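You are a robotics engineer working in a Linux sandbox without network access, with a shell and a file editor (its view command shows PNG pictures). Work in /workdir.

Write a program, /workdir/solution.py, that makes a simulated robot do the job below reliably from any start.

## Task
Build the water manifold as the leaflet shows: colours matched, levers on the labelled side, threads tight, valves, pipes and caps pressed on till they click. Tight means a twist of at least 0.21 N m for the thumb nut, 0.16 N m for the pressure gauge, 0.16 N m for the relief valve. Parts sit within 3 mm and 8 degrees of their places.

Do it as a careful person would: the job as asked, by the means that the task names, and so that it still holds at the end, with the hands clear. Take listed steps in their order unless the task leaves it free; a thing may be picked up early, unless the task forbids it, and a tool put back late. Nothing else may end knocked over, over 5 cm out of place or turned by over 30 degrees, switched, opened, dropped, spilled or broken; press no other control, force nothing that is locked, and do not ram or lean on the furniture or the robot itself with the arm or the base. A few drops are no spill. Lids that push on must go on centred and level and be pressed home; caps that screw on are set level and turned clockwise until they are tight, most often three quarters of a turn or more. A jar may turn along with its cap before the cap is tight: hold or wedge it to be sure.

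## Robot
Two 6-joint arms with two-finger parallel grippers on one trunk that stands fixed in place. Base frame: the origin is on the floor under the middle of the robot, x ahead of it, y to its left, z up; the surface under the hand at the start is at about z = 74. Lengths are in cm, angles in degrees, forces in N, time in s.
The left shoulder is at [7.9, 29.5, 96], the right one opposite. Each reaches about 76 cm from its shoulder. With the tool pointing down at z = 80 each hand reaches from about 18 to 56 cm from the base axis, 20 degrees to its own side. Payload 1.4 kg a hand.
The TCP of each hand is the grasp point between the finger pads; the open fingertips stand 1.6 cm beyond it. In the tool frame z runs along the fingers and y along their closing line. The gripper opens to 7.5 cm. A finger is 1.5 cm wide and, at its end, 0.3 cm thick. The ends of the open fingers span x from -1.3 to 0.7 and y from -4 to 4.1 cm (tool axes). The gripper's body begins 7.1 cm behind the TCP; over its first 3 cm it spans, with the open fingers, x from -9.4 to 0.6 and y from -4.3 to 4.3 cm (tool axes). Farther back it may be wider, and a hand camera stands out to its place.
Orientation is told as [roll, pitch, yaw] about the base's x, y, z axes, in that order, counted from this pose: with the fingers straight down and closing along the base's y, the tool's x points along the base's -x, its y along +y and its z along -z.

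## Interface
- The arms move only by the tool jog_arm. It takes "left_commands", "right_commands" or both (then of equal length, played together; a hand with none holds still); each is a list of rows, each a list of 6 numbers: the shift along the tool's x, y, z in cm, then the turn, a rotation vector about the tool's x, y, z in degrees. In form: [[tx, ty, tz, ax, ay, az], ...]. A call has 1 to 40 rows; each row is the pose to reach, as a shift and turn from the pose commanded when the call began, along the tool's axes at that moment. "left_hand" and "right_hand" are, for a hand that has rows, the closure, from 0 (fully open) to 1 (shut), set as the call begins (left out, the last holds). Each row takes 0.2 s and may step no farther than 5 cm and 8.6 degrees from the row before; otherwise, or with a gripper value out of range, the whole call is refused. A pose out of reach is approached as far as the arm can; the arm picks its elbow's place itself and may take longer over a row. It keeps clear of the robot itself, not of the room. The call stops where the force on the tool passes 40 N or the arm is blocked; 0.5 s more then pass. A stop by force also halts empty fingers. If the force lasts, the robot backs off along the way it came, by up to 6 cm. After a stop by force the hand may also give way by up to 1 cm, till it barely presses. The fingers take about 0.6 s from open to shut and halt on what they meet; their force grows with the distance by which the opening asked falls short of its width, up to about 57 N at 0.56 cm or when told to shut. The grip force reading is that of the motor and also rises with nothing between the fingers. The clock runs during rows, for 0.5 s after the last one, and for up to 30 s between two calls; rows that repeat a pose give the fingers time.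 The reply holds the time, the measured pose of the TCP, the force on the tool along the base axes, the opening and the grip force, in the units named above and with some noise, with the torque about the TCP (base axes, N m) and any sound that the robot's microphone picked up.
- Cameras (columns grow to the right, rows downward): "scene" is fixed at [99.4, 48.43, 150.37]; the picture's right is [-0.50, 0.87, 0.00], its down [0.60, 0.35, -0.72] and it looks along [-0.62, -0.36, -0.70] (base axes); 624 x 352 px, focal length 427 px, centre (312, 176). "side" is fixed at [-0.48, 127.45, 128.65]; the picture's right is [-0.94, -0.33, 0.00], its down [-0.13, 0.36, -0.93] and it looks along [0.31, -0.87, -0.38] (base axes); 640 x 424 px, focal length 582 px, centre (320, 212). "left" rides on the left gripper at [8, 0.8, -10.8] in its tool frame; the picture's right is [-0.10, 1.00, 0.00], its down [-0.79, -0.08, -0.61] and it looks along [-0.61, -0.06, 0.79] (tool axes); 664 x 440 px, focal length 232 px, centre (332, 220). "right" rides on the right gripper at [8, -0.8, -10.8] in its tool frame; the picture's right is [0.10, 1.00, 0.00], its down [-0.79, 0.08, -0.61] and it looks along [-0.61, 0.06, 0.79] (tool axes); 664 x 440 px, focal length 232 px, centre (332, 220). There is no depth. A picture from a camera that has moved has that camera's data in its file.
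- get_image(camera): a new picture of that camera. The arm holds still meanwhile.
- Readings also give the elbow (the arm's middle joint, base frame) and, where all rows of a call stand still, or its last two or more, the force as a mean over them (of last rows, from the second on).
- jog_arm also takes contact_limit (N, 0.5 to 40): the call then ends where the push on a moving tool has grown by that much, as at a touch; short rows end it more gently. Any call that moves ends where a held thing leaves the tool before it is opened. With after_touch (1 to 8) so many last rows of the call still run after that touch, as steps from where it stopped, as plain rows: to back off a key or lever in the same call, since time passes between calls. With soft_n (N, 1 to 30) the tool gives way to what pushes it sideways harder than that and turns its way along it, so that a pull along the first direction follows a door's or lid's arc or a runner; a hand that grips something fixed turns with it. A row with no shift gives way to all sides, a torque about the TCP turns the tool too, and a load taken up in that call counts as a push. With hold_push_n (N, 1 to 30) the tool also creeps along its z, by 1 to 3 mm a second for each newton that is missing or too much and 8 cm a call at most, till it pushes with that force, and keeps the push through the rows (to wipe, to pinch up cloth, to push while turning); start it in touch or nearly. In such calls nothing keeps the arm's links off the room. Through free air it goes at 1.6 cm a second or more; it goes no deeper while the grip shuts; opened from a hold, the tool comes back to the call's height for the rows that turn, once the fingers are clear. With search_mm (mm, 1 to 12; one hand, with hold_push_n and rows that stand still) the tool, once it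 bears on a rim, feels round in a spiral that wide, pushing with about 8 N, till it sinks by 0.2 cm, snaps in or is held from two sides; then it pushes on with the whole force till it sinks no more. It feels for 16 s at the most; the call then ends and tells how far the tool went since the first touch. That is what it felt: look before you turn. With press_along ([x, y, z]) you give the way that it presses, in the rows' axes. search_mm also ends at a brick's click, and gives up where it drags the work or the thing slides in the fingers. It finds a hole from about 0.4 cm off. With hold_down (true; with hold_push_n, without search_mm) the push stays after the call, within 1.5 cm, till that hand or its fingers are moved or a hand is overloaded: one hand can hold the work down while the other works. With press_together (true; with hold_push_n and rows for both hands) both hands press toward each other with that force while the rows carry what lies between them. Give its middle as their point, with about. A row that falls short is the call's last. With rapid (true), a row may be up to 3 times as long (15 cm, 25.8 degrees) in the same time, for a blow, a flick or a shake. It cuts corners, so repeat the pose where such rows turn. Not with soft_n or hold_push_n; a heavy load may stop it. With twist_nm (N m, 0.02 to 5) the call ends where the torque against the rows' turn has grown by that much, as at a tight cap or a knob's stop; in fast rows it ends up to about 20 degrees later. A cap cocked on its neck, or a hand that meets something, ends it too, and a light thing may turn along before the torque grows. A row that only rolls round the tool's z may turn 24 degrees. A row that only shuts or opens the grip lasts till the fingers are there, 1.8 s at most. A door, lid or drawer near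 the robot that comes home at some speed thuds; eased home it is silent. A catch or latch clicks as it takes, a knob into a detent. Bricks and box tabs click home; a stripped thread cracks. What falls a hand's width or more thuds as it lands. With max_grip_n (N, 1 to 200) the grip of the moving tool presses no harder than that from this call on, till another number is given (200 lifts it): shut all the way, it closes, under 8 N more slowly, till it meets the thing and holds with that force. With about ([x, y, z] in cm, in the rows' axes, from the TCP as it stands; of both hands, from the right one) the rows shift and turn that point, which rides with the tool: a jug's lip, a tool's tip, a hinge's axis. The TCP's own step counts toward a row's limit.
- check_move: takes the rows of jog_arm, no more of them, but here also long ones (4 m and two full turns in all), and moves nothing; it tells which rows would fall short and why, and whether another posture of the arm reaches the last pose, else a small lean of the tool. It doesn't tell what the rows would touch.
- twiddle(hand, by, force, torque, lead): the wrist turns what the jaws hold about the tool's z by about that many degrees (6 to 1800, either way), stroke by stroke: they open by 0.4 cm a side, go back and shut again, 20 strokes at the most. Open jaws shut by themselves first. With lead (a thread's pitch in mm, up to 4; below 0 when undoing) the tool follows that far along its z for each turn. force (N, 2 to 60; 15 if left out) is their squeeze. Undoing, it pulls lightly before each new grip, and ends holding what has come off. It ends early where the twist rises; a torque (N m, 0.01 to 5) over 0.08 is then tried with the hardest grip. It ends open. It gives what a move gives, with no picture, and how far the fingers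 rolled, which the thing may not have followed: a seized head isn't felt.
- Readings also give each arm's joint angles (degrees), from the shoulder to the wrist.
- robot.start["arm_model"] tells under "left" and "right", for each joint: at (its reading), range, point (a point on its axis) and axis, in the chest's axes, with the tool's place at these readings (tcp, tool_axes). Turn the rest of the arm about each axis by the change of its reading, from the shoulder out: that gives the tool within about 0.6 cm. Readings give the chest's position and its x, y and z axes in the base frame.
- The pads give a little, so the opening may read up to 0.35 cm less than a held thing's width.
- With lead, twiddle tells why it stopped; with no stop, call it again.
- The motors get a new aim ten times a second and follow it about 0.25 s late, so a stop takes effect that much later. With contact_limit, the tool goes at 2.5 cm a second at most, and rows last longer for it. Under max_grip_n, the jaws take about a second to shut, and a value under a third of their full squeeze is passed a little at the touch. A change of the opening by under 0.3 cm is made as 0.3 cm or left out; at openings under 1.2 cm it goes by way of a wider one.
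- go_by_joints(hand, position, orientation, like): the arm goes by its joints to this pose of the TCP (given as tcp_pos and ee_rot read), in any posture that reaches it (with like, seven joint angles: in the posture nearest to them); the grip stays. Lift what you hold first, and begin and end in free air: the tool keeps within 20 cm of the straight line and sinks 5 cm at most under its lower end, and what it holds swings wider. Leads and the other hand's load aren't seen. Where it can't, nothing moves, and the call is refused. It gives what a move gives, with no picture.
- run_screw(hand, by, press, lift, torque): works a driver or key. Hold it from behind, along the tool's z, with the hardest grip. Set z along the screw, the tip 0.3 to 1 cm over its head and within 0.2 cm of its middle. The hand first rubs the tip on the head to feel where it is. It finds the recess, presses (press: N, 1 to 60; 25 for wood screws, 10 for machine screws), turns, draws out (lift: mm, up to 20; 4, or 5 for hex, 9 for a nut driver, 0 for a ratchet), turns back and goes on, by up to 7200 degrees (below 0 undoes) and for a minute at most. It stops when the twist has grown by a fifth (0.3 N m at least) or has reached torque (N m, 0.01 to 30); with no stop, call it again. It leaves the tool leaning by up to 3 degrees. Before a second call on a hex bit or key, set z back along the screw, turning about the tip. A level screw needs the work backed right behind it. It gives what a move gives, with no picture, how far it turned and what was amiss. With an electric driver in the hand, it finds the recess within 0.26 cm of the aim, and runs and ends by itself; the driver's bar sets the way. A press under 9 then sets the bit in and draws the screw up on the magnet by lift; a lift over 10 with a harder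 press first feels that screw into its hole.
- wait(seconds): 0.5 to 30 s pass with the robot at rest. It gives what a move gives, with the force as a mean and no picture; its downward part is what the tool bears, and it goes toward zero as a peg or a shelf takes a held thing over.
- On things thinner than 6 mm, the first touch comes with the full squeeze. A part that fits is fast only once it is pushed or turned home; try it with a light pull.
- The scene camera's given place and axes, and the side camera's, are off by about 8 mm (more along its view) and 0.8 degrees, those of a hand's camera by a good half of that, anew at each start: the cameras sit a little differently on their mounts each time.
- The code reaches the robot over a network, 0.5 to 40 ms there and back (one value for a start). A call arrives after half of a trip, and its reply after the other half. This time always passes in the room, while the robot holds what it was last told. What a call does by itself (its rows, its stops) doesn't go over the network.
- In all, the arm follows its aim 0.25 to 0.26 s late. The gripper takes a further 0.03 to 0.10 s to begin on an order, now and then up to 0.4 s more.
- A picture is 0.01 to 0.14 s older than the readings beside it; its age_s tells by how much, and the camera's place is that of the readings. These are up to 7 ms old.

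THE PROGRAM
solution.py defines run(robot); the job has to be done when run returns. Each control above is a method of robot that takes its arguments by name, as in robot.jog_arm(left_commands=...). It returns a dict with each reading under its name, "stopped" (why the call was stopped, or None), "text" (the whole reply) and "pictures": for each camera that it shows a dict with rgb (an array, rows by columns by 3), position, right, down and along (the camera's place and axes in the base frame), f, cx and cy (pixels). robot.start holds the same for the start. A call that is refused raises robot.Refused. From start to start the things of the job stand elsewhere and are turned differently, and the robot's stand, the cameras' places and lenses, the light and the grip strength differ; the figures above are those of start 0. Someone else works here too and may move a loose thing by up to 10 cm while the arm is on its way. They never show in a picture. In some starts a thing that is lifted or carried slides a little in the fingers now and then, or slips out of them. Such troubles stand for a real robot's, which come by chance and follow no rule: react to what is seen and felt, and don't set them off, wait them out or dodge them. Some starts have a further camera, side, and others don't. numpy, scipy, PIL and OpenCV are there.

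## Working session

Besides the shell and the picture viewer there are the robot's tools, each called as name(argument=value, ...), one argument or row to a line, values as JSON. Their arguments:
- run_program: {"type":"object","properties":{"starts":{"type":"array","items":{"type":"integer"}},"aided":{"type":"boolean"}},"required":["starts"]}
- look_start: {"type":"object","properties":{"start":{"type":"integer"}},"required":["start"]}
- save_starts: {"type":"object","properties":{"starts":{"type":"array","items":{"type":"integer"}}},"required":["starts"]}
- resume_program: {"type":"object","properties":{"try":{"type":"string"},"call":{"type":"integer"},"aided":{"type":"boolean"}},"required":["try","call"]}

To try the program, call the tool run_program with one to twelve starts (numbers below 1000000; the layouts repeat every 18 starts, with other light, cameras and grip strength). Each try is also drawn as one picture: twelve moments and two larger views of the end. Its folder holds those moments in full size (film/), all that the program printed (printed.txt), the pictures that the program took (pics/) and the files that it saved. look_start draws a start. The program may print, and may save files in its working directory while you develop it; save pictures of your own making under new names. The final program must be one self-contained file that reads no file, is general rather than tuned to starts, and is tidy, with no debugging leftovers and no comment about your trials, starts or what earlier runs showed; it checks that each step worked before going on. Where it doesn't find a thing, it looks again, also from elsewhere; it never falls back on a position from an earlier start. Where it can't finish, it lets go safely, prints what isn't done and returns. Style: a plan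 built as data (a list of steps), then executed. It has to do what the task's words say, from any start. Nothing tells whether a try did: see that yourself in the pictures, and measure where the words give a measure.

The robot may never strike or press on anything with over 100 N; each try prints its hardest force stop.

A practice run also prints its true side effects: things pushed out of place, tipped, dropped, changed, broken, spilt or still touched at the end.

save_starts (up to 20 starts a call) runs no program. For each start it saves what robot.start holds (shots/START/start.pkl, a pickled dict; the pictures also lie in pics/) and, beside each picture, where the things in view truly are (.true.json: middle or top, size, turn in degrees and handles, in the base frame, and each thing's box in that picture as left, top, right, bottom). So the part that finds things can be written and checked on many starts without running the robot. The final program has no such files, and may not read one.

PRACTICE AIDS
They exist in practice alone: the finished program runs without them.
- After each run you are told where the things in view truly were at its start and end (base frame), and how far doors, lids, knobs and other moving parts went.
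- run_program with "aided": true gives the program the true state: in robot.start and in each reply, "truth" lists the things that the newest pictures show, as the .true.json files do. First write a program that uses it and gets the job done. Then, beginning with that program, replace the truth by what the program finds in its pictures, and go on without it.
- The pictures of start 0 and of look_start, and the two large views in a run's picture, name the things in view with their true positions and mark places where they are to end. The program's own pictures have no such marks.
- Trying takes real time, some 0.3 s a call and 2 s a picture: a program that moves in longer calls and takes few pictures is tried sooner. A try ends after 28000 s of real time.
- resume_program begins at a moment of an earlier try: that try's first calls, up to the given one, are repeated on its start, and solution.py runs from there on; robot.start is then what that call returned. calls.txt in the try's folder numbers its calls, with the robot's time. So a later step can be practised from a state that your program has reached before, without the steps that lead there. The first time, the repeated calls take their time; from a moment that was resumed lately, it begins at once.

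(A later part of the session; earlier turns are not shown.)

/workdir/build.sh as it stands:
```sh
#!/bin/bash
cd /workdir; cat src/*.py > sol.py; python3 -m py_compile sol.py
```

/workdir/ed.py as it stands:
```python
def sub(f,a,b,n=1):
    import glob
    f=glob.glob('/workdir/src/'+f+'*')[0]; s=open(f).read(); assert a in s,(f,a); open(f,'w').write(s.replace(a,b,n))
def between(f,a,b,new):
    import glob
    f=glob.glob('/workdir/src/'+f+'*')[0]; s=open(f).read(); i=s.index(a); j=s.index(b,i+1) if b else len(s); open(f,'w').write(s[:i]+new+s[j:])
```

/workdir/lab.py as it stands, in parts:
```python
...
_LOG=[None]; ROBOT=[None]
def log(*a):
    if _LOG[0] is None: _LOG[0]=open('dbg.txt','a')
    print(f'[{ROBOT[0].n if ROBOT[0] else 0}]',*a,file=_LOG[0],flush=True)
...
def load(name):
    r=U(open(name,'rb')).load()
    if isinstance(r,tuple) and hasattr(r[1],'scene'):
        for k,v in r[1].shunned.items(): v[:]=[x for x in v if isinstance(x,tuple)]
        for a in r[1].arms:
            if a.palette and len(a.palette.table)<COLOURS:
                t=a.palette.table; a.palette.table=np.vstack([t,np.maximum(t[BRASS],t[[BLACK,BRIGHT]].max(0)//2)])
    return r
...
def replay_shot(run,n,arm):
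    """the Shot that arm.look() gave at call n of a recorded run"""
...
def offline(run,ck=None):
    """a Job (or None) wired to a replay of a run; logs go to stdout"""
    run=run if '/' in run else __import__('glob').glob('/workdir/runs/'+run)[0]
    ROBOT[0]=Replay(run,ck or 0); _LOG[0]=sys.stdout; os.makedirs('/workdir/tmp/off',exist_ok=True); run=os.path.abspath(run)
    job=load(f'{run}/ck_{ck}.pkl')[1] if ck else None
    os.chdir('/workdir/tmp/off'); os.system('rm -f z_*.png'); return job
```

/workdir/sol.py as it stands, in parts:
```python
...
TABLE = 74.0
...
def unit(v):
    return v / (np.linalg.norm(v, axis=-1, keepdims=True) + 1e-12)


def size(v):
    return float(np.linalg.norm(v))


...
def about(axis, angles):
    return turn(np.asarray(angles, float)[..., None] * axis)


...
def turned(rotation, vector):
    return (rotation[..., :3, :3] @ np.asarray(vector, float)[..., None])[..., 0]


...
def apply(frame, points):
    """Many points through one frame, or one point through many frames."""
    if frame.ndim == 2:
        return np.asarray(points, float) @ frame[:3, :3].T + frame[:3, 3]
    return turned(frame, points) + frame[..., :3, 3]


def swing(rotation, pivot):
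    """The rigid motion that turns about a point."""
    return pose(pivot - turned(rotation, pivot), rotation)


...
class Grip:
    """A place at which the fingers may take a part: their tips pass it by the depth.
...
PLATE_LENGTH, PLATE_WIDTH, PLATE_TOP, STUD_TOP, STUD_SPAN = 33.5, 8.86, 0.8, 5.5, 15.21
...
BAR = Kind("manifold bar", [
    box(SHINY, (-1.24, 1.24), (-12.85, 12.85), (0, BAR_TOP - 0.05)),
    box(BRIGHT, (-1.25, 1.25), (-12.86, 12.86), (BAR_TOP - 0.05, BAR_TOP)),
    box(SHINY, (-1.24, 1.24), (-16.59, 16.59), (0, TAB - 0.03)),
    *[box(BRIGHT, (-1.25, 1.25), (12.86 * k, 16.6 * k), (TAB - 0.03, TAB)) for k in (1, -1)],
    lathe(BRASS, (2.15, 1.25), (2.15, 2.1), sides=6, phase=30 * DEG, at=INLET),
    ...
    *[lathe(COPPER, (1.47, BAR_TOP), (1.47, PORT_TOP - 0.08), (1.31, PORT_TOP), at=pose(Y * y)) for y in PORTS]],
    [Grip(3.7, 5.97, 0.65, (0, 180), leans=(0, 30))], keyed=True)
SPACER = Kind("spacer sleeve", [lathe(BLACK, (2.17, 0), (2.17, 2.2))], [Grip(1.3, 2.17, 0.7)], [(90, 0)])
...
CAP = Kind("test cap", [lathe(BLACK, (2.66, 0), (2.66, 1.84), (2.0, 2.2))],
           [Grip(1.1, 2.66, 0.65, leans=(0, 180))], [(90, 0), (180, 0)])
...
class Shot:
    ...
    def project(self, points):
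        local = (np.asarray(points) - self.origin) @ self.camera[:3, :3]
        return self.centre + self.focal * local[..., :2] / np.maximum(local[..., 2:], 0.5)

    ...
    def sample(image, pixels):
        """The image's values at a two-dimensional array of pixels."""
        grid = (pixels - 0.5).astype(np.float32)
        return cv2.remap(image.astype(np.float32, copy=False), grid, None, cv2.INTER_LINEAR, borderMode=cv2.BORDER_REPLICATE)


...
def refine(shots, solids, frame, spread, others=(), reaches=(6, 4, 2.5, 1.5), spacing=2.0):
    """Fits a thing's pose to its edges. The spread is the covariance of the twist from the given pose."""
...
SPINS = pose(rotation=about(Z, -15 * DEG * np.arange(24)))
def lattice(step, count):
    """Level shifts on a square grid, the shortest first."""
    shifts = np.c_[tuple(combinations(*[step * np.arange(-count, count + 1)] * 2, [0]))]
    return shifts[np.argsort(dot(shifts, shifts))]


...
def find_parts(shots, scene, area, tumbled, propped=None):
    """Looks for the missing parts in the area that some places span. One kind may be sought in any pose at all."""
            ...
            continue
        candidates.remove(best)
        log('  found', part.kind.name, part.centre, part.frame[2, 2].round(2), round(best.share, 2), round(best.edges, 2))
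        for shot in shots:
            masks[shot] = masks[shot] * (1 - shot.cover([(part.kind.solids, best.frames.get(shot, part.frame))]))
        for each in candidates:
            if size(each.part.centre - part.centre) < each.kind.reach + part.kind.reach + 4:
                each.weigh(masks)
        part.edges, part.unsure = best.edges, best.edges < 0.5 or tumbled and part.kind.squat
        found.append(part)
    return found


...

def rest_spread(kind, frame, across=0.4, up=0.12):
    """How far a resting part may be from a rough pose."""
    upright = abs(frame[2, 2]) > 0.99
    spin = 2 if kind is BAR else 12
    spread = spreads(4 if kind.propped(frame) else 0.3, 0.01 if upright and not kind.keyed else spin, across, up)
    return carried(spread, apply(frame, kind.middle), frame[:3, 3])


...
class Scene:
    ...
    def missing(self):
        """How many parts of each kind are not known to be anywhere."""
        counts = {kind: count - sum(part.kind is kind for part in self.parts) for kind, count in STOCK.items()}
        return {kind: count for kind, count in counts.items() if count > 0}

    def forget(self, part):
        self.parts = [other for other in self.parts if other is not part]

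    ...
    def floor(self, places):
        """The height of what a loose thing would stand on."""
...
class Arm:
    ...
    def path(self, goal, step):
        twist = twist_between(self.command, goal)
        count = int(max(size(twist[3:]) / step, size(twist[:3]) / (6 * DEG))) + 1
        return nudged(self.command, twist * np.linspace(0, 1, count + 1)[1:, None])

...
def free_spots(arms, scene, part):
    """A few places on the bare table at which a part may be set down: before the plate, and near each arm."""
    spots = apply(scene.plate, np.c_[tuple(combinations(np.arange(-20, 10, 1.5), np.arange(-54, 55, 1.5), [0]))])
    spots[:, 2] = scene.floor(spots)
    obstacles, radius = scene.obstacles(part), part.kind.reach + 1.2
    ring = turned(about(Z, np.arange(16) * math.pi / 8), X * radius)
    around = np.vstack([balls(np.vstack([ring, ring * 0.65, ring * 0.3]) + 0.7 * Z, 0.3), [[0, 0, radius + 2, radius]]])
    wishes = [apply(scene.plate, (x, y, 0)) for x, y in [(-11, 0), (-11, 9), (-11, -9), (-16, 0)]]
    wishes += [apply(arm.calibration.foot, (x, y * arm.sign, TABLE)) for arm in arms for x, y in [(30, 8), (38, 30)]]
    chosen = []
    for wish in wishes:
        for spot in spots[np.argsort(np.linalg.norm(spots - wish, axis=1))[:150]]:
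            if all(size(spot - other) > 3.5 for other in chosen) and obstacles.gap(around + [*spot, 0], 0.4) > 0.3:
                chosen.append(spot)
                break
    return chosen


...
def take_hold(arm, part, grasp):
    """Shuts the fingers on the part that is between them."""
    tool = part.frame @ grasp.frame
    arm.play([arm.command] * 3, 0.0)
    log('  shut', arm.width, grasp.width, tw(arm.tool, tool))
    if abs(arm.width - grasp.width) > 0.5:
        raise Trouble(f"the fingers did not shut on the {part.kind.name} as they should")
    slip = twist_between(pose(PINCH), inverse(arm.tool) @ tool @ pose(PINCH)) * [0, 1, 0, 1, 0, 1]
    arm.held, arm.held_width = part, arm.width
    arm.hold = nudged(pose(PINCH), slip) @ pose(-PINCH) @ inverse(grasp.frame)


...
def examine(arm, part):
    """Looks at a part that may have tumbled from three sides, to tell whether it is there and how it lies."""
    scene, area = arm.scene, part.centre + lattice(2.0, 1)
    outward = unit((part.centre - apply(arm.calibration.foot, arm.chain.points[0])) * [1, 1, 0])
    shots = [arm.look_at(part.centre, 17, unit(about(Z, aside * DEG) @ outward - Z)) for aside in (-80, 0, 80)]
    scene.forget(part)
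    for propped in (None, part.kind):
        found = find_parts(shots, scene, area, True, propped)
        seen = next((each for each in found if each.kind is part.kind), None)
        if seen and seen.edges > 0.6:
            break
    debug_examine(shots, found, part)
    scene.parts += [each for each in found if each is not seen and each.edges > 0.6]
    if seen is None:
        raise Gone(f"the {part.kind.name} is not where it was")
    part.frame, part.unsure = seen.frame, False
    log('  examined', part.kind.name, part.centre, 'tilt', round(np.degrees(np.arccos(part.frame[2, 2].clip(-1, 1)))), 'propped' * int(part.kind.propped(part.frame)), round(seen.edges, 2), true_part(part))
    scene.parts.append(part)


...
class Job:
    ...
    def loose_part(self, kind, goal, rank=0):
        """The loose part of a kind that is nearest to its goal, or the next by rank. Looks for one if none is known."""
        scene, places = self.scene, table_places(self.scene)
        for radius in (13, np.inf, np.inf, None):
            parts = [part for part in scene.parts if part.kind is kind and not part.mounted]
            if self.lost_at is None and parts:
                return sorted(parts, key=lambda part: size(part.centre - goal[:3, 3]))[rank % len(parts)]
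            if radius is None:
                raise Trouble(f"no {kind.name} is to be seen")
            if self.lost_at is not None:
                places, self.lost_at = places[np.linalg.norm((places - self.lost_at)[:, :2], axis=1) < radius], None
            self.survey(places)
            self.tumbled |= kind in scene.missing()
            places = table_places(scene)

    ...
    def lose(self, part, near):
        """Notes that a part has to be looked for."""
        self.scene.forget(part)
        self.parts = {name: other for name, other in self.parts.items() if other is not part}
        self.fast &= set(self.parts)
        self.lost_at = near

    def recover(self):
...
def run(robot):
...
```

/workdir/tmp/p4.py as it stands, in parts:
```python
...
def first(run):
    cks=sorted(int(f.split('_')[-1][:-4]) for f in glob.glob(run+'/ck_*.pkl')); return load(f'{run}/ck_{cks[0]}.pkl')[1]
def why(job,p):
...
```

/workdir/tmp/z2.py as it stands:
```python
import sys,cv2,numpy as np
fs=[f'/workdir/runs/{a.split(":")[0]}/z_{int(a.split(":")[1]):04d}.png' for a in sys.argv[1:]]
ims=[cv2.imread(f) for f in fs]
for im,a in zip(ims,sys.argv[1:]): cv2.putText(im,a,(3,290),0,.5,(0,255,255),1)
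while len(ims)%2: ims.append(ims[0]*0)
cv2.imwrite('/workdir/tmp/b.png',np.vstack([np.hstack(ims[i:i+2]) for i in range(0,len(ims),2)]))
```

```bash
cd /workdir; ./py - <<'E'
from ed import *
sub('25',"[Grip(3.7, 5.97, 0.65, (0, 180), leans=(0, 30))], keyed=True)","[Grip(3.7, 5.97, 0.65, (0, 180), leans=(0, 30)), Grip(3.9, 5.97, 0.6, (0, 180), cost=0.5, leans=(20, 30))], keyed=True)")
sub('35','''def rest_spread(kind, frame''','''def wrong_way_round(shots, cap):
    """Whether the end of a cap that should be shut shows the dark of its bore, or the open end does not."""
    ring, votes = turned(SPINS[:, :3, :3], X), []
    for shot, (height, outward) in itertools.product(shots, ((0, -1), (CAP.height, 1))):
        fit = refine([shot], CAP.solids, cap.frame, rest_spread(CAP, cap.frame), (), (6, 4, 2.5, 1.5))
        facing = outward * fit.frame[:3, 2] @ unit(shot.origin - cap.centre)
        if fit.share > 0.5 and facing > 0.4:
            points = apply(fit.frame, np.array([0.3, 0.55, 1.0, 1.15])[:, None, None] * ring + height * Z)
            light = np.log(shot.sample(shot.rgb, shot.project(points)).mean(-1) + 4)
            hollow = np.median(light[2:].max(0)) - np.median(light[:2])
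            log('   hollow', outward, round(facing, 2), round(hollow, 2), round(fit.share, 2))
            votes.append(outward * (hollow - 0.3))
    return sum(votes) > 0


def rest_spread(kind, frame''')
E
./build.sh; cat tmp/p4.py | head -30; cat dev.py | head -40
cat > tmp/s2.py <<'E'
import sys,glob,re; sys.path.insert(0,'tmp')
from lab import *
import lab,dev
from multiprocessing import Pool
def cases():
    for f in sorted(glob.glob('/workdir/runs/03[02]_*/dbg.txt')):
        for l in open(f):
            m=re.match(r'\[(\d+)\]\s+examined test cap \[(.*?)\] tilt (\d+).*TRUE .* tilt (\d+)',l)
            if m: yield os.path.dirname(f),int(m[1]),np.array(m[2].split(),float),int(m[3]),int(m[4])
def one(c):
    import io; run,n,at,seen,true=c; lab._LOG[0]=out=io.StringIO()
    ck=max(k for k in (int(re.findall(r'ck_(\d+)',p)[0]) for p in glob.glob(run+'/ck_*.pkl')) if k<n)
    job=load(f'{run}/ck_{ck}.pkl')[1]
    L=[(m,cam) for m,cam,p,l in dev.shots(run) if m<=n][-3:]
    shots=[replay_shot(run,m,job.arms[cam=='right'])[0] for m,cam in L]
    sc=job.scene; sc.parts=[p for p in sc.parts if size(p.centre-at)>3 ]
    if CAP not in sc.missing(): sc.forget(next(p for p in sc.parts if p.kind is CAP))
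    found=[p for p in find_parts(shots,sc,at+lattice(2.0,1),True) if p.kind is CAP]
    if not found: return f'{run[-11:]} {n} none'
    p=found[0]; w=wrong_way_round(shots,p)
    return f"{run[-11:]} {n} seen {np.degrees(np.arccos(p.frame[2,2].clip(-1,1))):.0f} true {true} wrong {w} | "+' | '.join(l.split('hollow')[1].strip() for l in out.getvalue().split('\n') if 'hollow' in l)
with Pool(6) as P_:
    for r in P_.imap(one,list(cases())): print(r)
E
nproc; time ./py tmp/s2.py
```

```text
from lab import *
import lab,glob,collections
def first(run):
    cks=sorted(int(f.split('_')[-1][:-4]) for f in glob.glob(run+'/ck_*.pkl')); return load(f'{run}/ck_{cks[0]}.pkl')[1]
def why(job,p):
    sc=job.scene; kind=p.kind
    print(kind.name,'rel',apply(inverse(sc.plate),p.centre),'zrow',p.frame[2,:3], 'rests',[r[2,:3] for r in kind.rests])
    things={'table':[],'trunk':[(TRUNK,sc.trunk)],'leaflet':sc.leaflet,**{f'tray{k}':[(TRAY,f)] for k,f in sc.trays.items()},**{f'pegs{k}':[(PEGS[k],f)] for k,f in sc.trays.items()},**{q.kind.name:[q.body] for q in sc.parts if q is not p}}
    things={k:Obstacles(v) for k,v in things.items()}; C=collections.Counter()
    for arm in job.arms:
        for g in grasps_of(kind):
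            tools=stances(kind,p.frame)@g.frame; c=reach_costs(arm,tools,[0,5])
            for t in tools[np.isfinite(c)]:
                r={k:round(room(arm,t,min(g.span+.8,OPEN),o,5.),2) for k,o in things.items()}
                C[(arm.side,g.width,tuple(k for k,v in r.items() if v<.08) if max(r.values())>0 else 'all')]+=1
    print('  ',dict(C))
if __name__=='__main__':
  lab._LOG[0]=sys.stdout
  for k in STOCK:
    C=collections.defaultdict(list)
    for g in grasps_of(k): C[g.width].append(round(np.degrees(np.arccos(-g.frame[2,2].clip(-1,1)))*np.sign(g.frame[2,0])))
    if 'red' in k.name or 'valve' not in k.name and 'pipe' not in k.name or k is RELIEF: print(k.name,{w:(len(v),sorted(set(map(int,v)))) for w,v in C.items()})
  for run in ['026_start37','026_start39']:
    job=first('runs/'+run)
    for p in job.scene.parts:
        if p.frame[2,2]<.9 and ('valve' in p.kind.name or 'pipe' in p.kind.name): why(job,p)
import numpy as np, json, cv2, pickle
def loadpic(path):
    d=json.load(open(path.replace('.png','.json'))); d={k:(np.array(v) if isinstance(v,list) else v) for k,v in d.items()}
    d['rgb']=cv2.imread(path)[:,:,::-1].copy(); return d
def ray(c,u,v):
    d=c['along']+c['right']*(u-c['cx'])/c['f']+c['down']*(v-c['cy'])/c['f']; return d/np.linalg.norm(d)
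def hit(c,u,v,z):
    d=ray(c,u,v); return c['position']+d*(z-c['position'][2])/d[2]
def tri(obs):
    A=np.zeros((3,3));b=np.zeros(3)
    for c,u,v in obs:
        d=ray(c,u,v);M=np.eye(3)-np.outer(d,d);A+=M;b+=M@c['position']
    return np.linalg.solve(A,b)
def proj(c,P):
    P=np.atleast_2d(P)-c['position']; z=P@c['along']
    return np.stack([c['cx']+c['f']*(P@c['right'])/z, c['cy']+c['f']*(P@c['down'])/z],-1)
def grid(ims,n,path='/workdir/tmp/a.png'):
    ims=list(ims); h=max(i.shape[0] for i in ims); w=max(i.shape[1] for i in ims)
    ims=[np.pad(i,((0,h-i.shape[0]),(0,w-i.shape[1]),(0,0))) for i in ims]
    while len(ims)%n: ims.append(ims[0]*0)
    cv2.imwrite(path,np.vstack([np.hstack(ims[i:i+n]) for i in range(0,len(ims),n)])[:,:,::-1])
def shots(run):
    """(call no, camera, picture, last readings) of every picture in a recorded run"""
    import rec
    out=[];last=None
    import glob,os
    files={}
    for f in sorted(glob.glob(run+'/pics/*.png'),key=lambda f:int(os.path.basename(f).split('_')[0])):
        files.setdefault(os.path.basename(f)[:-4].split('_')[1],[]).append(f)
    for cam in files:
        k=sum(cam in r['pictures'] for n,name,kw,r in rec.load(run)); files[cam]=files[cam][-k:] if k else []
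    for n,name,kw,r in rec.load(run):
        if 'left_tcp_pos' in r: last=r
        for cam,p in r['pictures'].items():
            p=dict(p); p['path']=files[cam].pop(0); p['truth']=r.get('truth'); out.append((n,cam,p,last))
    return out
def rgb(p): return cv2.imread(p['path'])[:,:,::-1].copy()
def crop(cam,rgb_,p,half=3.6,out=380,f=232.4):
    """view of point p re-rendered by a virtual camera that looks straight at it, z up; half = half width in cm"""
    o=cam[:3,3]; d=np.array(p)-o; dist=np.linalg.norm(d); z=d/dist; x=np.cross(z,[0,0,1]); x/=np.linalg.norm(x); y=np.cross(z,x)
2multiprocessing.pool.RemoteTraceback: 
"""
Traceback (most recent call last):
  File "/workdir/tmp/s2.py", line 14, in one
    L=[(m,cam) for m,cam,p,l in dev.shots(run) if m<=n][-3:]
                                ~~~~~~~~~^^^^^
  File "/workdir/dev.py", line 35, in shots
    p=dict(p); p['path']=files[cam].pop(0); p['truth']=r.get('truth'); out.append((n,cam,p,last))
                         ~~~~~^^^^^
KeyError: 'scene'
"""

The above exception was the direct cause of the following exception:

Traceback (most recent call last):
  File "/workdir/tmp/s2.py", line 23, in <module>
    for r in P_.imap(one,list(cases())): print(r)
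             ~~~~~~~^^^^^^^^^^^^^^^^^^^
KeyError: 'scene'

real	0m1.127s
user	0m1.212s
sys	0m0.292s
```

```bash
cd /workdir; for r in runs/03[012]_*; do echo $r $(ls $r/pics 2>/dev/null | wc -l); done | head -40; df -h /workdir | tail -1
```

```text
runs/030_start52 0
runs/030_start53 0
runs/030_start54 0
runs/030_start55 0
runs/030_start56 0
runs/030_start57 0
runs/030_start58 0
runs/030_start59 0
runs/030_start61 0
runs/030_start63 0
runs/030_start65 0
runs/030_start69 0
runs/031_start73 0
runs/031_start75 0
runs/031_start77 0
runs/031_start78 0
runs/031_start79 0
runs/031_start81 0
runs/031_start82 0
runs/031_start83 0
runs/031_start84 0
runs/031_start86 0
runs/031_start87 0
runs/031_start89 0
runs/032_start101 136
runs/032_start103 432
runs/032_start104 460
runs/032_start90 480
runs/032_start91 412
runs/032_start92 722
runs/032_start93 420
runs/032_start94 530
runs/032_start95 806
runs/032_start96 474
runs/032_start97 478
runs/032_start98 460
/dev/vda        252G  8.0G   74G  10% /
```

```bash
cd /workdir; sed -i 's/03\[02\]_/032_/; s/Pool(6)/Pool(2)/' tmp/s2.py; time ./py tmp/s2.py
```

```text
032_start92 456 seen 0 true 180 wrong True | 1 0.69 1.09 0.81 | 1 0.69 0.84 0.63 | 1 0.68 1.37 0.65
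032_start92 500 seen 90 true 88 wrong True | -1 0.68 0.02 0.54
032_start92 1383 seen 0 true 180 wrong True | 1 0.69 0.95 0.87 | 1 0.76 0.94 0.7 | 1 0.69 1.31 0.82
032_start92 1434 seen 0 true 0 wrong False | 1 0.71 0.0 0.95 | 1 0.78 -0.03 0.91 | 1 0.7 -0.1 0.79
032_start92 1462 seen 0 true 0 wrong False | 1 0.69 -0.01 0.94 | 1 0.8 0.05 0.9 | 1 0.69 -0.13 0.83
032_start92 1491 seen 0 true 0 wrong False | 1 0.81 -0.07 1.0 | 1 0.68 0.06 1.0 | 1 0.68 0.11 1.0
032_start94 1938 seen 0 true 0 wrong False | 1 0.66 0.04 0.84 | 1 0.68 0.03 0.85 | 1 0.71 -0.07 0.72
032_start96 1611 seen 0 true 0 wrong False | 1 0.67 0.3 1.0 | 1 0.89 -0.07 1.0 | 1 0.66 -0.19 0.99
032_start96 1800 seen 0 true 0 wrong False | 1 0.64 0.27 1.0 | 1 0.85 -0.07 1.0 | 1 0.68 -0.23 1.0
real	0m13.332s
user	0m22.672s
sys	0m0.539s
```

```bash
cd /workdir; cat runs/03[12]_*/dbg.txt | grep " found " | awk '{e=$NF; b=int(e*10); h[b]++} END{for(k=0;k<=10;k++) print k/10, h[k]}'; grep -H " found " runs/03[012]_*/dbg.txt | awk '$NF<0.42' | sed 's/runs.//; s/.dbg.txt//' | cut -c1-120; W=150 ./lg 032_start95 615 705 "grep -v -E 'step|sink|track|held'"
```

```text
0 1
0.1 4
0.2 8
0.3 10
0.4 7
0.5 17
0.6 43
0.7 138
0.8 186
0.9 185
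1 4
030_start58:[535]   found thumb nut [32.    8.36 75.75] 1.0 0.64 0.37
030_start58:[764]   found test cap [29.16  3.92 75.12] 1.0 0.85 0.29
030_start58:[799]   found test cap [29.35  3.83 75.18] -1.0 0.81 0.29
030_start58:[835]   found test cap [29.27  3.93 75.08] 1.0 0.86 0.28
031_start86:[850]   found blue lever valve [47.07 48.34 75.64] -0.0 0.56 0.34
031_start86:[867]   found blue lever valve [47.14 48.   75.51] 0.0 0.66 0.36
031_start86:[881]   found blue lever valve [47.31 47.93 75.55] -0.0 0.6 0.32
031_start86:[895]   found blue lever valve [47.11 48.4  75.59] -0.0 0.58 0.29
031_start86:[1174]   found blue lever valve [46.82 48.11 75.6 ] 0.0 0.62 0.38
031_start86:[1188]   found blue lever valve [46.93 48.1  75.6 ] -0.0 0.6 0.39
031_start86:[1202]   found blue lever valve [46.84 48.46 75.63] -0.0 0.65 0.38
031_start86:[1219]   found blue lever valve [47.18 48.15 75.53] -0.0 0.53 0.24
031_start86:[1233]   found blue lever valve [47.44 48.01 75.54] 0.0 0.65 0.33
031_start86:[1247]   found blue lever valve [47.54 47.89 75.56] 0.0 0.61 0.25
031_start86:[1261]   found blue lever valve [46.95 48.45 75.63] -0.0 0.59 0.4
032_start92:[642]   found pressure gauge [ 35.94 -10.61  76.25] -1.0 0.5 0.2
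032_start92:[651]   found pressure gauge [ 35.66 -10.17  76.58] -1.0 0.38 0.12
032_start95:[340]   found relief valve [ 25.24 -32.73  75.81] 0.11 0.63 0.34
032_start95:[637]   found white lever valve [15.38 62.14 75.17] 0.0 0.26 0.11
032_start95:[637]   found thumb nut [17.82 66.79 75.14] 0.69 0.49 0.21
032_start95:[654]   found thumb nut [20.11 62.81 75.17] 0.69 0.4 0.0
032_start95:[674]   found thumb nut [18.8  66.97 75.15] 0.69 0.51 0.22
032_start95:[1046]   found white lever valve [38.88 49.79 76.94] 1.0 0.54 0.2
032_start95:[1055]   found white lever valve [39.69 50.58 75.59] 0.0 0.68 0.36
032_start95:[1238]   found spacer sleeve [34.49 11.3  75.91] -0.0 0.39 0.22
032_start95:[1321]   found spacer sleeve [32.49 13.1  75.88] 0.0 0.33 0.17
032_start95:[1595]   found green lever valve [35.87 56.67 75.17] -0.0 0.78 0.39
032_start95:[1604]   found green lever valve [36.28 56.96 75.23] -0.0 0.46 0.15
032_start96:[120]   found white pipe [ 51.47 -23.08  75.41] 0.04 0.41 0.4
[617] held 43 0.88 [0.15 -0.02 -0.23 -0.04 -0. -0.03] | other 41 [0.06 -0.41 -0.24 -0.06 0. 0.04] 2.48
[618] DROP thumb nut [26.14 55.72 79.51] tilt 135
[621] TROUBLE drop 3 thumb nut the thumb nut slipped out of the left hand 
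[623] checkpoint == drop 3 thumb nut sim 830.2
[637] found thumb nut [23.71 57.5 74.79] 1.0 0.4 0.75
[637] found white lever valve [15.38 62.14 75.17] 0.0 0.26 0.11
[637] found thumb nut [17.82 66.79 75.14] 0.69 0.49 0.21
[637] survey 4 missing [] trays {1: array([0. , -5.25, 32.5 ]), -1: array([0. , -5.5 , -32.75])}
[646] TROUBLE drop 3 thumb nut the thumb nut is not where it was 
[646] checkpoint == drop 3 thumb nut sim 864.8
[654] stale white lever valve [15.38 62.14 75.17]
[654] found thumb nut [20.11 62.81 75.17] 0.69 0.4 0.0
[654] survey 2 missing ['white lever valve'] trays {1: array([0. , -5.25, 32.5 ]), -1: array([0. , -5.5 , -32.75])}
[663] TROUBLE drop 3 thumb nut the thumb nut is not where it was 
[663] checkpoint == drop 3 thumb nut sim 889.8
[674] found thumb nut [18.8 66.97 75.15] 0.69 0.51 0.22
[674] survey 3 missing ['white lever valve'] trays {1: array([0. , -5.25, 32.5 ]), -1: array([0. , -5.5 , -32.75])}
[683] TROUBLE drop 3 thumb nut the thumb nut is not where it was 
[683] checkpoint == drop 3 thumb nut sim 915.9
[691] survey 2 missing ['thumb nut', 'white lever valve'] trays {1: array([0. , -5.25, 32.5 ]), -1: array([0. , -5.5 , -32.75])}
[700] found thumb nut [23.88 57.53 74.87] -1.0 0.97 0.94
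[700] examined thumb nut [23.88 57.53 74.87] tilt 180 0.94 TRUE [23.5, 55.3, 74.8] tilt 180
[700] carry thumb nut [23.88 57.53 74.87] -1.0 l w2.72 35>-45 stop[28. 12.]
[703] track thumb nut 0.79 1.0 57 [-0. -0. -0. 0.03 0.06 0.15]
[703] track thumb nut 0.79 1.0 57 [-0. -0. -0. 0.03 0.06 0.15]
```

```bash
cd /workdir; ./py - <<'E'
from ed import *
sub('35',"votes.append(outward * (hollow - 0.3))","votes.append(outward * (hollow - (0.5 if outward > 0 else 0.2)))")
sub('35',"best.edges < 0.5 or tumbled and part.kind.squat","best.edges < 0.5 or tumbled and part.kind is not BAR")
sub('80',"""    part.frame, part.unsure = seen.frame, False
""","""    part.frame, part.unsure = seen.frame, False
    if part.kind is CAP and wrong_way_round(shots, part):
        part.frame = part.frame @ swing(about(X, math.pi), CAP.middle)
""")
sub('80',"""    if abs(arm.width - grasp.width) > 0.5:
""","""    if abs(arm.width - grasp.width) > 0.5:
        part.unsure = not part.mounted and part.kind is not BAR
""")
sub('70',"""    spots[:, 2] = scene.floor(spots)
""","""    spots[:, 2] = scene.floor(spots)
    spots = spots[spots[:, 2] < TABLE + PLATE_TOP - 0.1]
""")
sub('90',"sorted(parts, key=lambda part: size(part.centre - goal[:3, 3]))[rank % len(parts)]","sorted(parts, key=lambda part: (part.edges < 0.4, size(part.centre - goal[:3, 3])))[rank % len(parts)]")
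sub('90',"        self.lost_at = near\n","        self.lost_at = near if part.edges > 0.3 else None\n")
sub('80',"    part.frame, part.unsure = seen.frame, False\n","    part.frame, part.edges, part.unsure = seen.frame, max(seen.edges, part.edges), False\n")
E
./build.sh; ./py tmp/z2.py 032_start92:500 032_start92:568 032_start95:1055 032_start95:1604; cat src/85_joints.py; cat src/50_motion.py
```

```text
# ---------------------------------------------------------------- making parts fast

@dataclass
class Loose:
    """A part that slides down over a stud and lies there.

    Its foot meets its mate at the rise above its seat, and it has found its way once it is lower by the entry.
    It then sinks till it stands proud of its seat by no more than a certain height.
    """
    rise: float
    entry: float
    spins, felt, hop, proud = 0, False, (0.6,), np.inf

    def strain(self, arm, tools, point):
        """What it costs the arm to make the part fast from each of these poses."""
        return np.zeros(tools.shape[:-2])

    def fasten(self, arm, descent, fresh):
        """Gives whether the part is fast. One that is fresh on its mate may be left for a better grasp."""
        descent.sink(1.1)
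        return descent.height < 0.4


@dataclass
class Threaded(Loose):
    """A part that is screwed down, stroke by stroke, till it takes a twist in N m. The pace is the turn of a row."""
    pitch: float
    turns: float
    twist: float
    pace: float
    spins, felt = 3, True

    def strain(self, arm, tools, point):
        return 4.5 * np.clip((leaning(tools) - 22 * DEG) / (20 * DEG), 0, 1)

    def fasten(self, arm, descent, fresh):
        if fresh and leaning(arm.tool) > 45 * DEG:
            return False
        screw, stops = Screw(arm, self, descent.height), 0
        if not fresh:
            screw.regrip()
            if screw.tighten():
                return True
        while screw.turned < 2 * math.pi * (self.turns + 3) and stops < 8:
            stopped_at = screw.stroke()
            screw.regrip()
            if stopped_at is not None:
                if screw.tighten():
                    return True
                stops += 1
                screw.last = max(stopped_at - 6 * DEG, screw.first + 35 * DEG)
                screw.regrip()
        return False


class Screw:
    """Turns the held part clockwise about its own upright axis, however the hand leans."""

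    def __init__(self, arm, thread, height):
        self.arm, self.thread, self.height = arm, thread, max(height, 0.0)
        self.axis = arm.load[:3, 3]
        self.home = pose(self.axis, about(Z, heading(arm.load))) @ inverse(arm.hold)
        self.turned, self.angle, self.trim, self.frictions = 0.0, 0.0, 0.0, [0.08]
        _, self.first, self.last, self.opening = max(self.strokes(margin) for margin in (0.85, 0.65, 0.5))
        arm.line(self.home)
        log('  screw from', round(self.first / DEG), 'to', round(self.last / DEG), 'opening', round(self.opening, 2), 'height', round(self.height, 2))

    def strokes(self, margin):
        """The worth, the ends and the opening of the longest stroke with the fingers so far from the part."""
        arm, angles = self.arm, np.arange(-50, 101, 5) * DEG
        obstacles, opening = arm.scene.obstacles(arm.held), arm.width + 2 * margin
        joints = arm.solve(shifted(self.tool(angles), -self.height * Z))
        free = np.array([arm.chain.margin(each) > 2 * DEG and obstacles.gap(arm.balls_at(each, opening), 0.4) > 0.3
                         and arm.own_gap(each, opening) > 0.1 for each in joints])
        runs, middle = ndimage.label(free)[0], abs(angles - 20 * DEG).argmin()
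        if not free[middle]:
            return -margin, 5 * DEG, 40 * DEG, opening
        first, last = angles[runs == runs[middle]][[0, -1]]
        return (last - first) * margin ** 0.3, min(first, last - 35 * DEG), last, opening

    def tool(self, angle):
        sunk = min(self.thread.pitch * self.turned / (2 * math.pi), self.height)
        return shifted(swing(about(Z, -angle), self.axis) @ self.home, -sunk * Z)

    def turn_to(self, angle, pace=8 * DEG, width=None, **options):
        """Turns the hand; where the fingers are to move, it waits for them first."""
        arm = self.arm
        angles = np.linspace(self.angle, angle, int(abs(angle - self.angle) / pace) + 2)
        joints = arm.solve(shifted(self.tool(angles), self.trim * Z))
        if not np.isfinite(joints).all():
            raise Trouble(f"the {arm.side} arm cannot turn the {arm.held.kind.name}")
        poses = list(arm.chain.forward(joints)[0])
        reply = arm.play(poses[1:] if width is None else [arm.command, *poses], width, **options)
        self.angle = -twist_between(self.home, arm.tool)[2] if reply["stopped"] else angle
        if arm.emptied:
            raise Trouble(f"the fingers lost the {arm.held.kind.name}")
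        return reply

    def stroke(self):
        """Shuts the fingers and turns. Gives the angle at which a twist has stopped that, if one has."""
        start = self.angle
        reply = self.turn_to(self.last, self.thread.pace, 0.0, twist_nm=self.thread.twist + 0.09)
        self.turned += max(self.angle - start, 0)
        log('    stroke', round(self.turned / DEG), tw(self.tool(self.angle), self.arm.tool), self.arm.moment, self.arm.width, force(self.arm), reply["stopped"] and round(self.angle / DEG), truth(self.arm))
        if reply["stopped"]:
            return self.angle
        self.frictions.append(min(abs(self.arm.moment[2]), 0.2))
        return None

    def regrip(self):
        """Opens the fingers and turns them back to where the strokes begin; that is sooner once they meet something."""
        if self.turn_to(self.first, width=self.opening, twist_nm=0.4 + max(self.arm.moment[2], 0))["stopped"]:
            log('    regrip stopped', round(self.angle / DEG), self.arm.moment)
            self.first = np.clip(self.angle + 8 * DEG, self.first, self.last - 35 * DEG)
            self.turn_to(self.first, width=self.opening)
        self.trim = np.clip(self.trim + 0.6 * (self.tool(self.first) - self.arm.tool)[2, 3], -0.6, 0.6)

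    def tighten(self):
        """Shuts the fingers and turns on in small steps. Gives whether it is the part itself that bears the twist."""
        twists, friction = [0.0, 0.0], np.median(self.frictions)
        self.turn_to(self.first, width=0.0)
        while self.angle < self.first + 25 * DEG and min(twists[-2:]) < self.thread.twist + 0.15:
            self.turn_to(self.angle + (1.5 if twists[-1] > 0.1 else 2.5) * DEG)
            twists.append(self.arm.moment[2] - friction)
        self.turned += self.angle - self.first
        log('    tighten', np.array(twists[2:]), 'friction', friction, tw(self.tool(self.angle), self.arm.tool), truth(self.arm))
        return min(twists[-2:]) > self.thread.twist + 0.07


@dataclass
class Snapped(Loose):
    """A part that is pressed on till it clicks. It is lifted clear between the places that it feels at."""
    felt, hop = True, (1.5, 1.5)

    def strain(self, arm, tools, point):
        most = arm.chain.most_push(arm.solve(tools), apply(inverse(arm.calibration.foot), point))
        return 4.5 * np.clip((40 - most) / 20, 0, 1) ** 1.5

    def fasten(self, arm, descent, fresh):
        part, press, push = arm.held, Press(arm, descent), 3.0
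        log('  most push', round(press.most))
        if fresh and press.most < 18:
            return part.clicked
        while not part.clicked and push < press.most:
            push = min(push + 2.5, press.most)
            if press.bear(push)["stopped"]:
                return part.clicked
        for push in (min(push + 2, press.most), 0.6 * push, 0.25 * push, 0):
            if press.bear(push)["stopped"]:
                break
        return part.clicked


@dataclass
class Socketed(Snapped):
    """A long part that is pressed into a socket. It would tip in fingers that lean much."""
    proud = 0.6

    def strain(self, arm, tools, point):
        return super().strain(arm, tools, point) + 12 * np.clip((leaning(tools) - 30 * DEG) / (12 * DEG), 0, 1)


class Press:
    """Pushes the held part straight down. The soft joints are each set ahead by what their share of the push needs."""

    def __init__(self, arm, descent):
        self.arm, self.descent, self.trim, self.bend = arm, descent, np.zeros(3), np.zeros(6)
        self.upright = pose(arm.load[:3, 3], about(Z, heading(arm.load)))
        self.point = apply(inverse(arm.calibration.foot), arm.load[:3, 3])
        self.most = min(arm.chain.most_push(arm.joints, self.point), 42.0)

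    @property
    def actual(self):
        """The part's pose, allowing for the bend that the motors do not tell."""
        return self.arm.tool_at(self.arm.joints - self.bend) @ self.arm.hold

    def bear(self, push):
        arm, actual = self.arm, self.actual
        self.upright[2, 3] = actual[2, 3]
        self.trim = 0.85 * self.trim + np.clip(0.5 * twist_between(actual, self.upright)[:3], -DEG, DEG)
        torques = push * arm.chain.levers(arm.joints, self.point)
        self.bend = 0.62 * arm.calibration.give * torques
        joints = arm.reach(nudged(self.upright, np.r_[self.trim, 0, 0, 0]) @ inverse(arm.hold))
        joints = joints + self.descent.sag + self.bend + torques / Chain.STIFFNESS
        reply = arm.play(arm.path(arm.chain.forward(joints)[0], 2.0))
        log('    press', round(push), tw(self.descent.seat, self.actual), 'trim', self.trim / DEG, force(arm), arm.moment, reply["stopped"], heard(reply), truth(arm))
        if arm.emptied:
            raise Trouble(f"the fingers lost the {arm.held.kind.name}")
        return reply
# ---------------------------------------------------------------- moving and looking with one arm

CLEAR = 1.3


class Arm:
    """One arm with its hand camera. Poses are true ones unless they are called told."""

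    def __init__(self, robot, side, scene):
        self.robot, self.side, self.sign, self.scene = robot, side, 1 if side == "left" else -1, scene
        self.chain = Chain(robot.start["arm_model"][side], np.array(robot.start["chest position"]))
        self.calibration = Calibration(self.chain)
        self.joints, self.slack, self.held, self.hold, self.held_width = None, 0.0, None, np.eye(4), 0.0
        self.take(robot.wait(seconds=1))
        self.command = self.told
        picture = robot.get_image(camera=side)["pictures"][side]
        self.told_lens = inverse(self.told) @ self.told_camera(picture)
        self.lens = self.told_lens
        self.palette = None

    @staticmethod
    def told_camera(picture):
        axes = np.c_[picture["right"], picture["down"], picture["along"]]
        return pose(picture["position"], turn(rotvec_of(axes)))

    def take(self, reply):
        def reading(name):
            return np.array(reply[f"{self.side}_{name}"], float)
        rotation = Rotation.from_euler("xyz", reading("ee_rot"), degrees=True).as_matrix()
        self.told = pose(reading("tcp_pos"), rotation @ TOOL_DOWN)
        joints, rough = self.chain.backward(self.told), reading("joint angles")[Chain.JOINTS] * DEG
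        if not abs(joints - rough).max() < DEG:
            joints = rough
        if self.joints is not None:
            self.slack = float(np.clip(self.slack - joints[0] + self.joints[0], -Calibration.PLAY, Calibration.PLAY))
        self.joints, self.width = joints, float(reading("width"))
        self.force, self.moment = reading("ft_force"), reading("moment")
        if self.held and any(sound in reply["text"] for sound in ("snap", "click")):
            self.held.clicked = True
        log_force(self, reading("ft_force"), reply)
        return reply

    @property
    def tool(self):
        return self.calibration.camera(self.joints, self.slack, self.told, self.told_lens) @ inverse(self.lens)

    @property
    def load(self):
        """The pose of the held part."""
        return self.tool @ self.hold

    @property
    def lead(self):
        """How far the command lies below the tool; the soft arm pushes the harder the more that is."""
        return self.told[2, 3] - self.command[2, 3]

    @property
    def link_to_tool(self):
        return self.calibration.mount_error(self.told_lens) @ inverse(self.lens)

    def tool_at(self, joints):
        return self.calibration.arm_error(joints) @ self.chain.forward(joints)[0] @ self.link_to_tool

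    def solve(self, tool):
        """The joints that put the tool at a true pose, or at each of many; NaN where it is out of reach."""
        link = tool @ inverse(self.link_to_tool)
        joints = self.chain.backward(inverse(self.calibration.arm_error(self.joints)) @ link)
        for _ in range(3):
            joints = self.chain.backward(inverse(self.calibration.arm_error(joints)) @ link)
        return joints

    def margin(self, tool):
        return self.chain.margin(self.solve(tool))

    def reach(self, tool):
        joints = self.solve(tool)
        if self.chain.margin(joints) < 0:
            raise Trouble(f"the {self.side} arm cannot reach {tool[:3, 3].round(1)}")
        return joints

    def balls_at(self, joints, width):
        """Balls that cover the hand, the wrist and the forearm."""
        points = self.chain.forward(joints)[2].reshape(-1, 6, 3)
        limb = np.vstack([points[:, 4], *[points[:, 3] * (1 - s) + points[:, 2] * s for s in (0, 0.25, 0.5)]])
        return np.vstack([placed(self.tool_at(joints), hand_balls(width)),
                          placed(self.calibration.foot, balls(limb, 6.0))])

    def own_gap(self, joints, width):
        """How far the hand stays from where the robot would stop it for its own body's sake."""
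        return OWN_BODY.gap(placed(self.chain.forward(joints)[0], hand_balls(width)))

    def gap_at(self, joints, obstacles, width=None):
        width = self.width if width is None else width
        spheres = self.balls_at(joints, width)
        if self.held:
            spheres = np.vstack([spheres, placed(self.tool_at(joints) @ self.hold, balls(self.held.kind.skin, 0))])
        return min(obstacles.gap(spheres), 2 * self.own_gap(joints, width))

    def play(self, poses, width=None, **options):
        """Runs through told poses, one a row. Gives the last reply."""
        for first in range(0, len(poses), 40):
            batch = poses[first:first + 40]
            steps = [inverse(self.command) @ told for told in batch]
            rows = [[*map(float, step[:3, 3]), *map(float, rotvec_of(step[:3, :3]) / DEG)] for step in steps]
            if width is not None:
                options[f"{self.side}_hand"] = float(np.clip(1 - width / OPEN, 0, 1))
            try:
                reply = self.take(self.robot.jog_arm(**{f"{self.side}_commands": rows}, **options))
            except self.robot.Refused as refusal:
                raise Trouble(f"a move of the {self.side} arm was refused: {refusal}") from None
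            end = self.told if reply["stopped"] else batch[-1]
            if not reply["stopped"] and (short := re.search(r"\(row (\d+).*short by ([\d.]+)", reply["text"])):
                before, goal = [self.command, *batch][int(short[1]) - 1:][:2]
                step = twist_between(before, goal)
                end = nudged(before, step * max(1 - float(short[2]) / (size(step[3:]) + 1e-6), 0))
                reply["stopped"] = "a row fell short"
            if "leant on" in reply["text"] and not reply["stopped"]:
                reply["stopped"] = "it leant on something"
            self.command = pose(end[:3, 3], turn(rotvec_of(end[:3, :3])))
            if reply["stopped"]:
                break
        return reply

    def relax(self, width=None):
        """Takes off whatever push the arm exerts."""
        self.play([*self.path(self.told, 2.0), self.told], width)

    def sweep(self, start, goal, stride, twist):
        """Joint angles from one posture to another, in steps no longer than these."""
        count = int(abs(goal - start).max() / twist) + 1
        while True:
            joints = np.linspace(start, goal, count + 1)
            tools = self.chain.forward(joints)[0]
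            turns = np.linalg.norm(rotvec_of(tools[1:, :3, :3] @ tools[:-1, :3, :3].swapaxes(1, 2)), axis=1)
            worst = max(turns.max() / twist, np.linalg.norm(np.diff(tools[:, :3, 3], axis=0), axis=1).max() / stride)
            if worst <= 1:
                return joints[1:]
            count = int(count * worst) + 1

    def route(self, goal, width):
        """Postures that lead to a posture through free air, high over the table where that can be done."""
        known, wary, start = self.scene.obstacles(self.held), self.scene.obstacles(self.held, wary=True), self.joints
        need = min(CLEAR, self.gap_at(start, known, width) - 0.1, self.gap_at(goal, known, width) - 0.1)

        def free(a, b, obstacles=known):
            return self.gap_at(self.sweep(a, b, 1.5, 6 * DEG), obstacles, width) >= need

        def escapes(end):
            tool = self.tool_at(end)
            inwards = unit((self.chain.points[0] - tool[:3, 3]) * [1, 1, 0])
            lifts = [Z * up + inwards * back for up in (3, 6, 9, 13, 18) for back in (0, 3, 8)]
            raised = [joints for joints in self.solve(shifted(tool, lifts)) if self.chain.margin(joints) > 0]
            return [end] + [joints for joints in raised if free(end, joints)]

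        if free(start, goal, known if size((self.tool_at(goal) - self.tool)[:2, 3]) < 5 else wary):
            return [goal]
        ends, high = [escapes(start), escapes(goal)], np.array([0, 105, 60, 90]) * DEG
        for obstacles in (wary, known):
            clear = [[joints for joints in each if self.gap_at(joints, obstacles, width) >= need] for each in ends]
            pairs = sorted(itertools.product(*clear), key=lambda pair: size(pair[0] - start) + size(pair[1] - goal))
            ways = pairs[::1 + len(pairs) // 20] + [[a, np.r_[a[0], high, a[5]], np.r_[b[0], high, b[5]], b]
                                                    for a, b in pairs[::-1 - len(pairs) // 8]]
            for way in ways:
                if all(free(a, b, obstacles) for a, b in zip(way, way[1:])):
                    return [*way, goal]
        raise Trouble(f"the {self.side} arm finds no free way")

    def back_out(self, width):
        """Draws a hand that is close to things straight up or back, till its fingers have room for this opening."""
        obstacles, tool = self.scene.obstacles(self.held), self.tool
        if self.gap_at(self.joints, obstacles, width) > 0.4:
            return
        least = min(self.gap_at(self.joints, obstacles) - 0.15, 0.4)
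        for far, way in itertools.product(range(1, 13), (self.scene.way_up(tool), -tool[:3, 2])):
            joints = self.solve(shifted(tool, np.linspace(0, far, 2 * far + 1)[:, None] * way))
            if (self.chain.margin(joints).min() > 0 and self.gap_at(joints[-1], obstacles, width) > 0.9
                    and self.gap_at(joints, obstacles) > least):
                log('  back out', far, way, round(least, 2))
                return self.check(self.shift(far * way, 1.0))

    def travel(self, tool, width=None):
        """Goes to a pose through free air."""
        widest = self.width if width is None else max(width, self.width)
        if not abs(self.chain.backward(self.command) - self.joints).max() < 10 * DEG:
            self.relax()
        self.back_out(widest)
        way = [self.chain.backward(self.command), *self.route(self.reach(tool), widest)]
        joints = np.vstack([[*self.sweep(a, b, 3.0, 7.5 * DEG), b] for a, b in zip(way, way[1:]) if size(a - b) > 0])
        self.check(self.play(self.chain.forward(joints)[0], width))

    def path(self, goal, step):
        twist = twist_between(self.command, goal)
        count = int(max(size(twist[3:]) / step, size(twist[:3]) / (6 * DEG))) + 1
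        return nudged(self.command, twist * np.linspace(0, 1, count + 1)[1:, None])

    def line(self, tool, step=2.0, width=None, **options):
        """Goes straight to a pose."""
        return self.play(self.path(self.chain.forward(self.reach(tool))[0], step), width, **options)

    def shift(self, by, step=2.0, width=None, **options):
        return self.play(self.path(shifted(self.command, by), step), width, **options)

    @property
    def emptied(self):
        """Whether the part that should be held is gone from between the fingers."""
        return self.held is not None and self.width < 0.6 * self.held_width

    def check(self, reply):
        if self.emptied:
            raise Trouble(f"the {self.held.kind.name} slipped out of the {self.side} hand")
        if reply["stopped"]:
            raise Trouble(f"the {self.side} arm was stopped: {reply['stopped']}")

    def settle(self, tool, within=0.06, height=0.15, rounds=14):
        """Nudges the soft arm till it rests at a pose, but does not lean on what may hold it up."""
        lead = self.command - self.told
        for _ in range(rounds):
            if size((self.command - self.told - lead)[:3, 3]) > 2.5 or self.force[2] > 17:
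                log('  held up', self.force, (self.command - self.told - lead)[:3, 3])
                return self.relax()
            miss = twist_between(self.tool, tool)
            if size(miss[3:5]) < within and abs(miss[5]) < height and size(miss[:3]) < 0.8 * DEG:
                return
            miss[3:] *= min(1.0, 1.0 / (size(miss[3:]) + 1e-9))
            miss[:3] *= min(0.6, 3 * DEG / (size(miss[:3]) + 1e-9))
            self.check(self.play([nudged(self.command, 0.8 * miss)]))

    def look(self):
        self.take(self.robot.wait(seconds=0.5))
        picture = self.robot.get_image(camera=self.side)["pictures"][self.side]
        told = (self.joints, self.slack, self.told_camera(picture) @ inverse(self.told_lens), self.told_lens)
        hand = [(solids, inverse(self.lens) @ frame) for solids, frame in hand_bodies(self.width)]
        camera = self.calibration.camera(*told)
        if self.palette is None:
            self.palette = Palette(wood_colour([Shot(picture, camera, None, hand)]))
        return Shot(picture, camera, self.palette, hand, told)

    def aimed(self, target, distance, yaw, pitch, roll=0.0, drop=-25 * DEG):
        """Tool poses from which the camera shows a point some angle below the picture's middle."""
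        cameras = tool_pose((0, 0, 0), yaw, pitch, roll) @ self.lens
        rays = turned(cameras, [0, math.sin(drop), math.cos(drop)])
        cameras[..., :3, 3] = target - rays * np.asarray(distance)[..., None]
        return cameras @ inverse(self.lens), rays

    def first_free(self, tools, costs):
        """The cheapest of some poses that is in reach and clear of everything."""
        joints, obstacles = self.solve(tools), self.scene.obstacles(self.held)
        order = np.argsort(costs + 0.1 * np.linalg.norm(joints - self.joints, axis=1))
        for k in order[self.chain.margin(joints)[order] > 4 * DEG][:600]:
            if self.gap_at(joints[k], obstacles) >= 1.5:
                return tools[k]
        raise Trouble(f"the {self.side} arm finds no place to look from")

    def look_at(self, target, distance, along=-Z):
        """Takes a picture of a point from about this far and in about this direction."""
        yaw, pitch, roll, far = combinations(np.arange(-135, 136, 15) * DEG, np.arange(-45, 21, 10) * DEG,
                                             np.arange(-30, 31, 15) * DEG, distance * np.array([0.85, 1, 1.2, 1.5]))
        tools, rays = self.aimed(target, far, yaw, pitch, roll)
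        hidden = np.isfinite(cast([(TRUNK, self.scene.trunk)], target + 2 * Z, -rays)[0])
        costs = angle_between(rays, along) + abs(far / distance - 1) + 0.3 * abs(roll) + 5 * hidden
        self.travel(self.first_free(tools, costs))
        return self.look()
```

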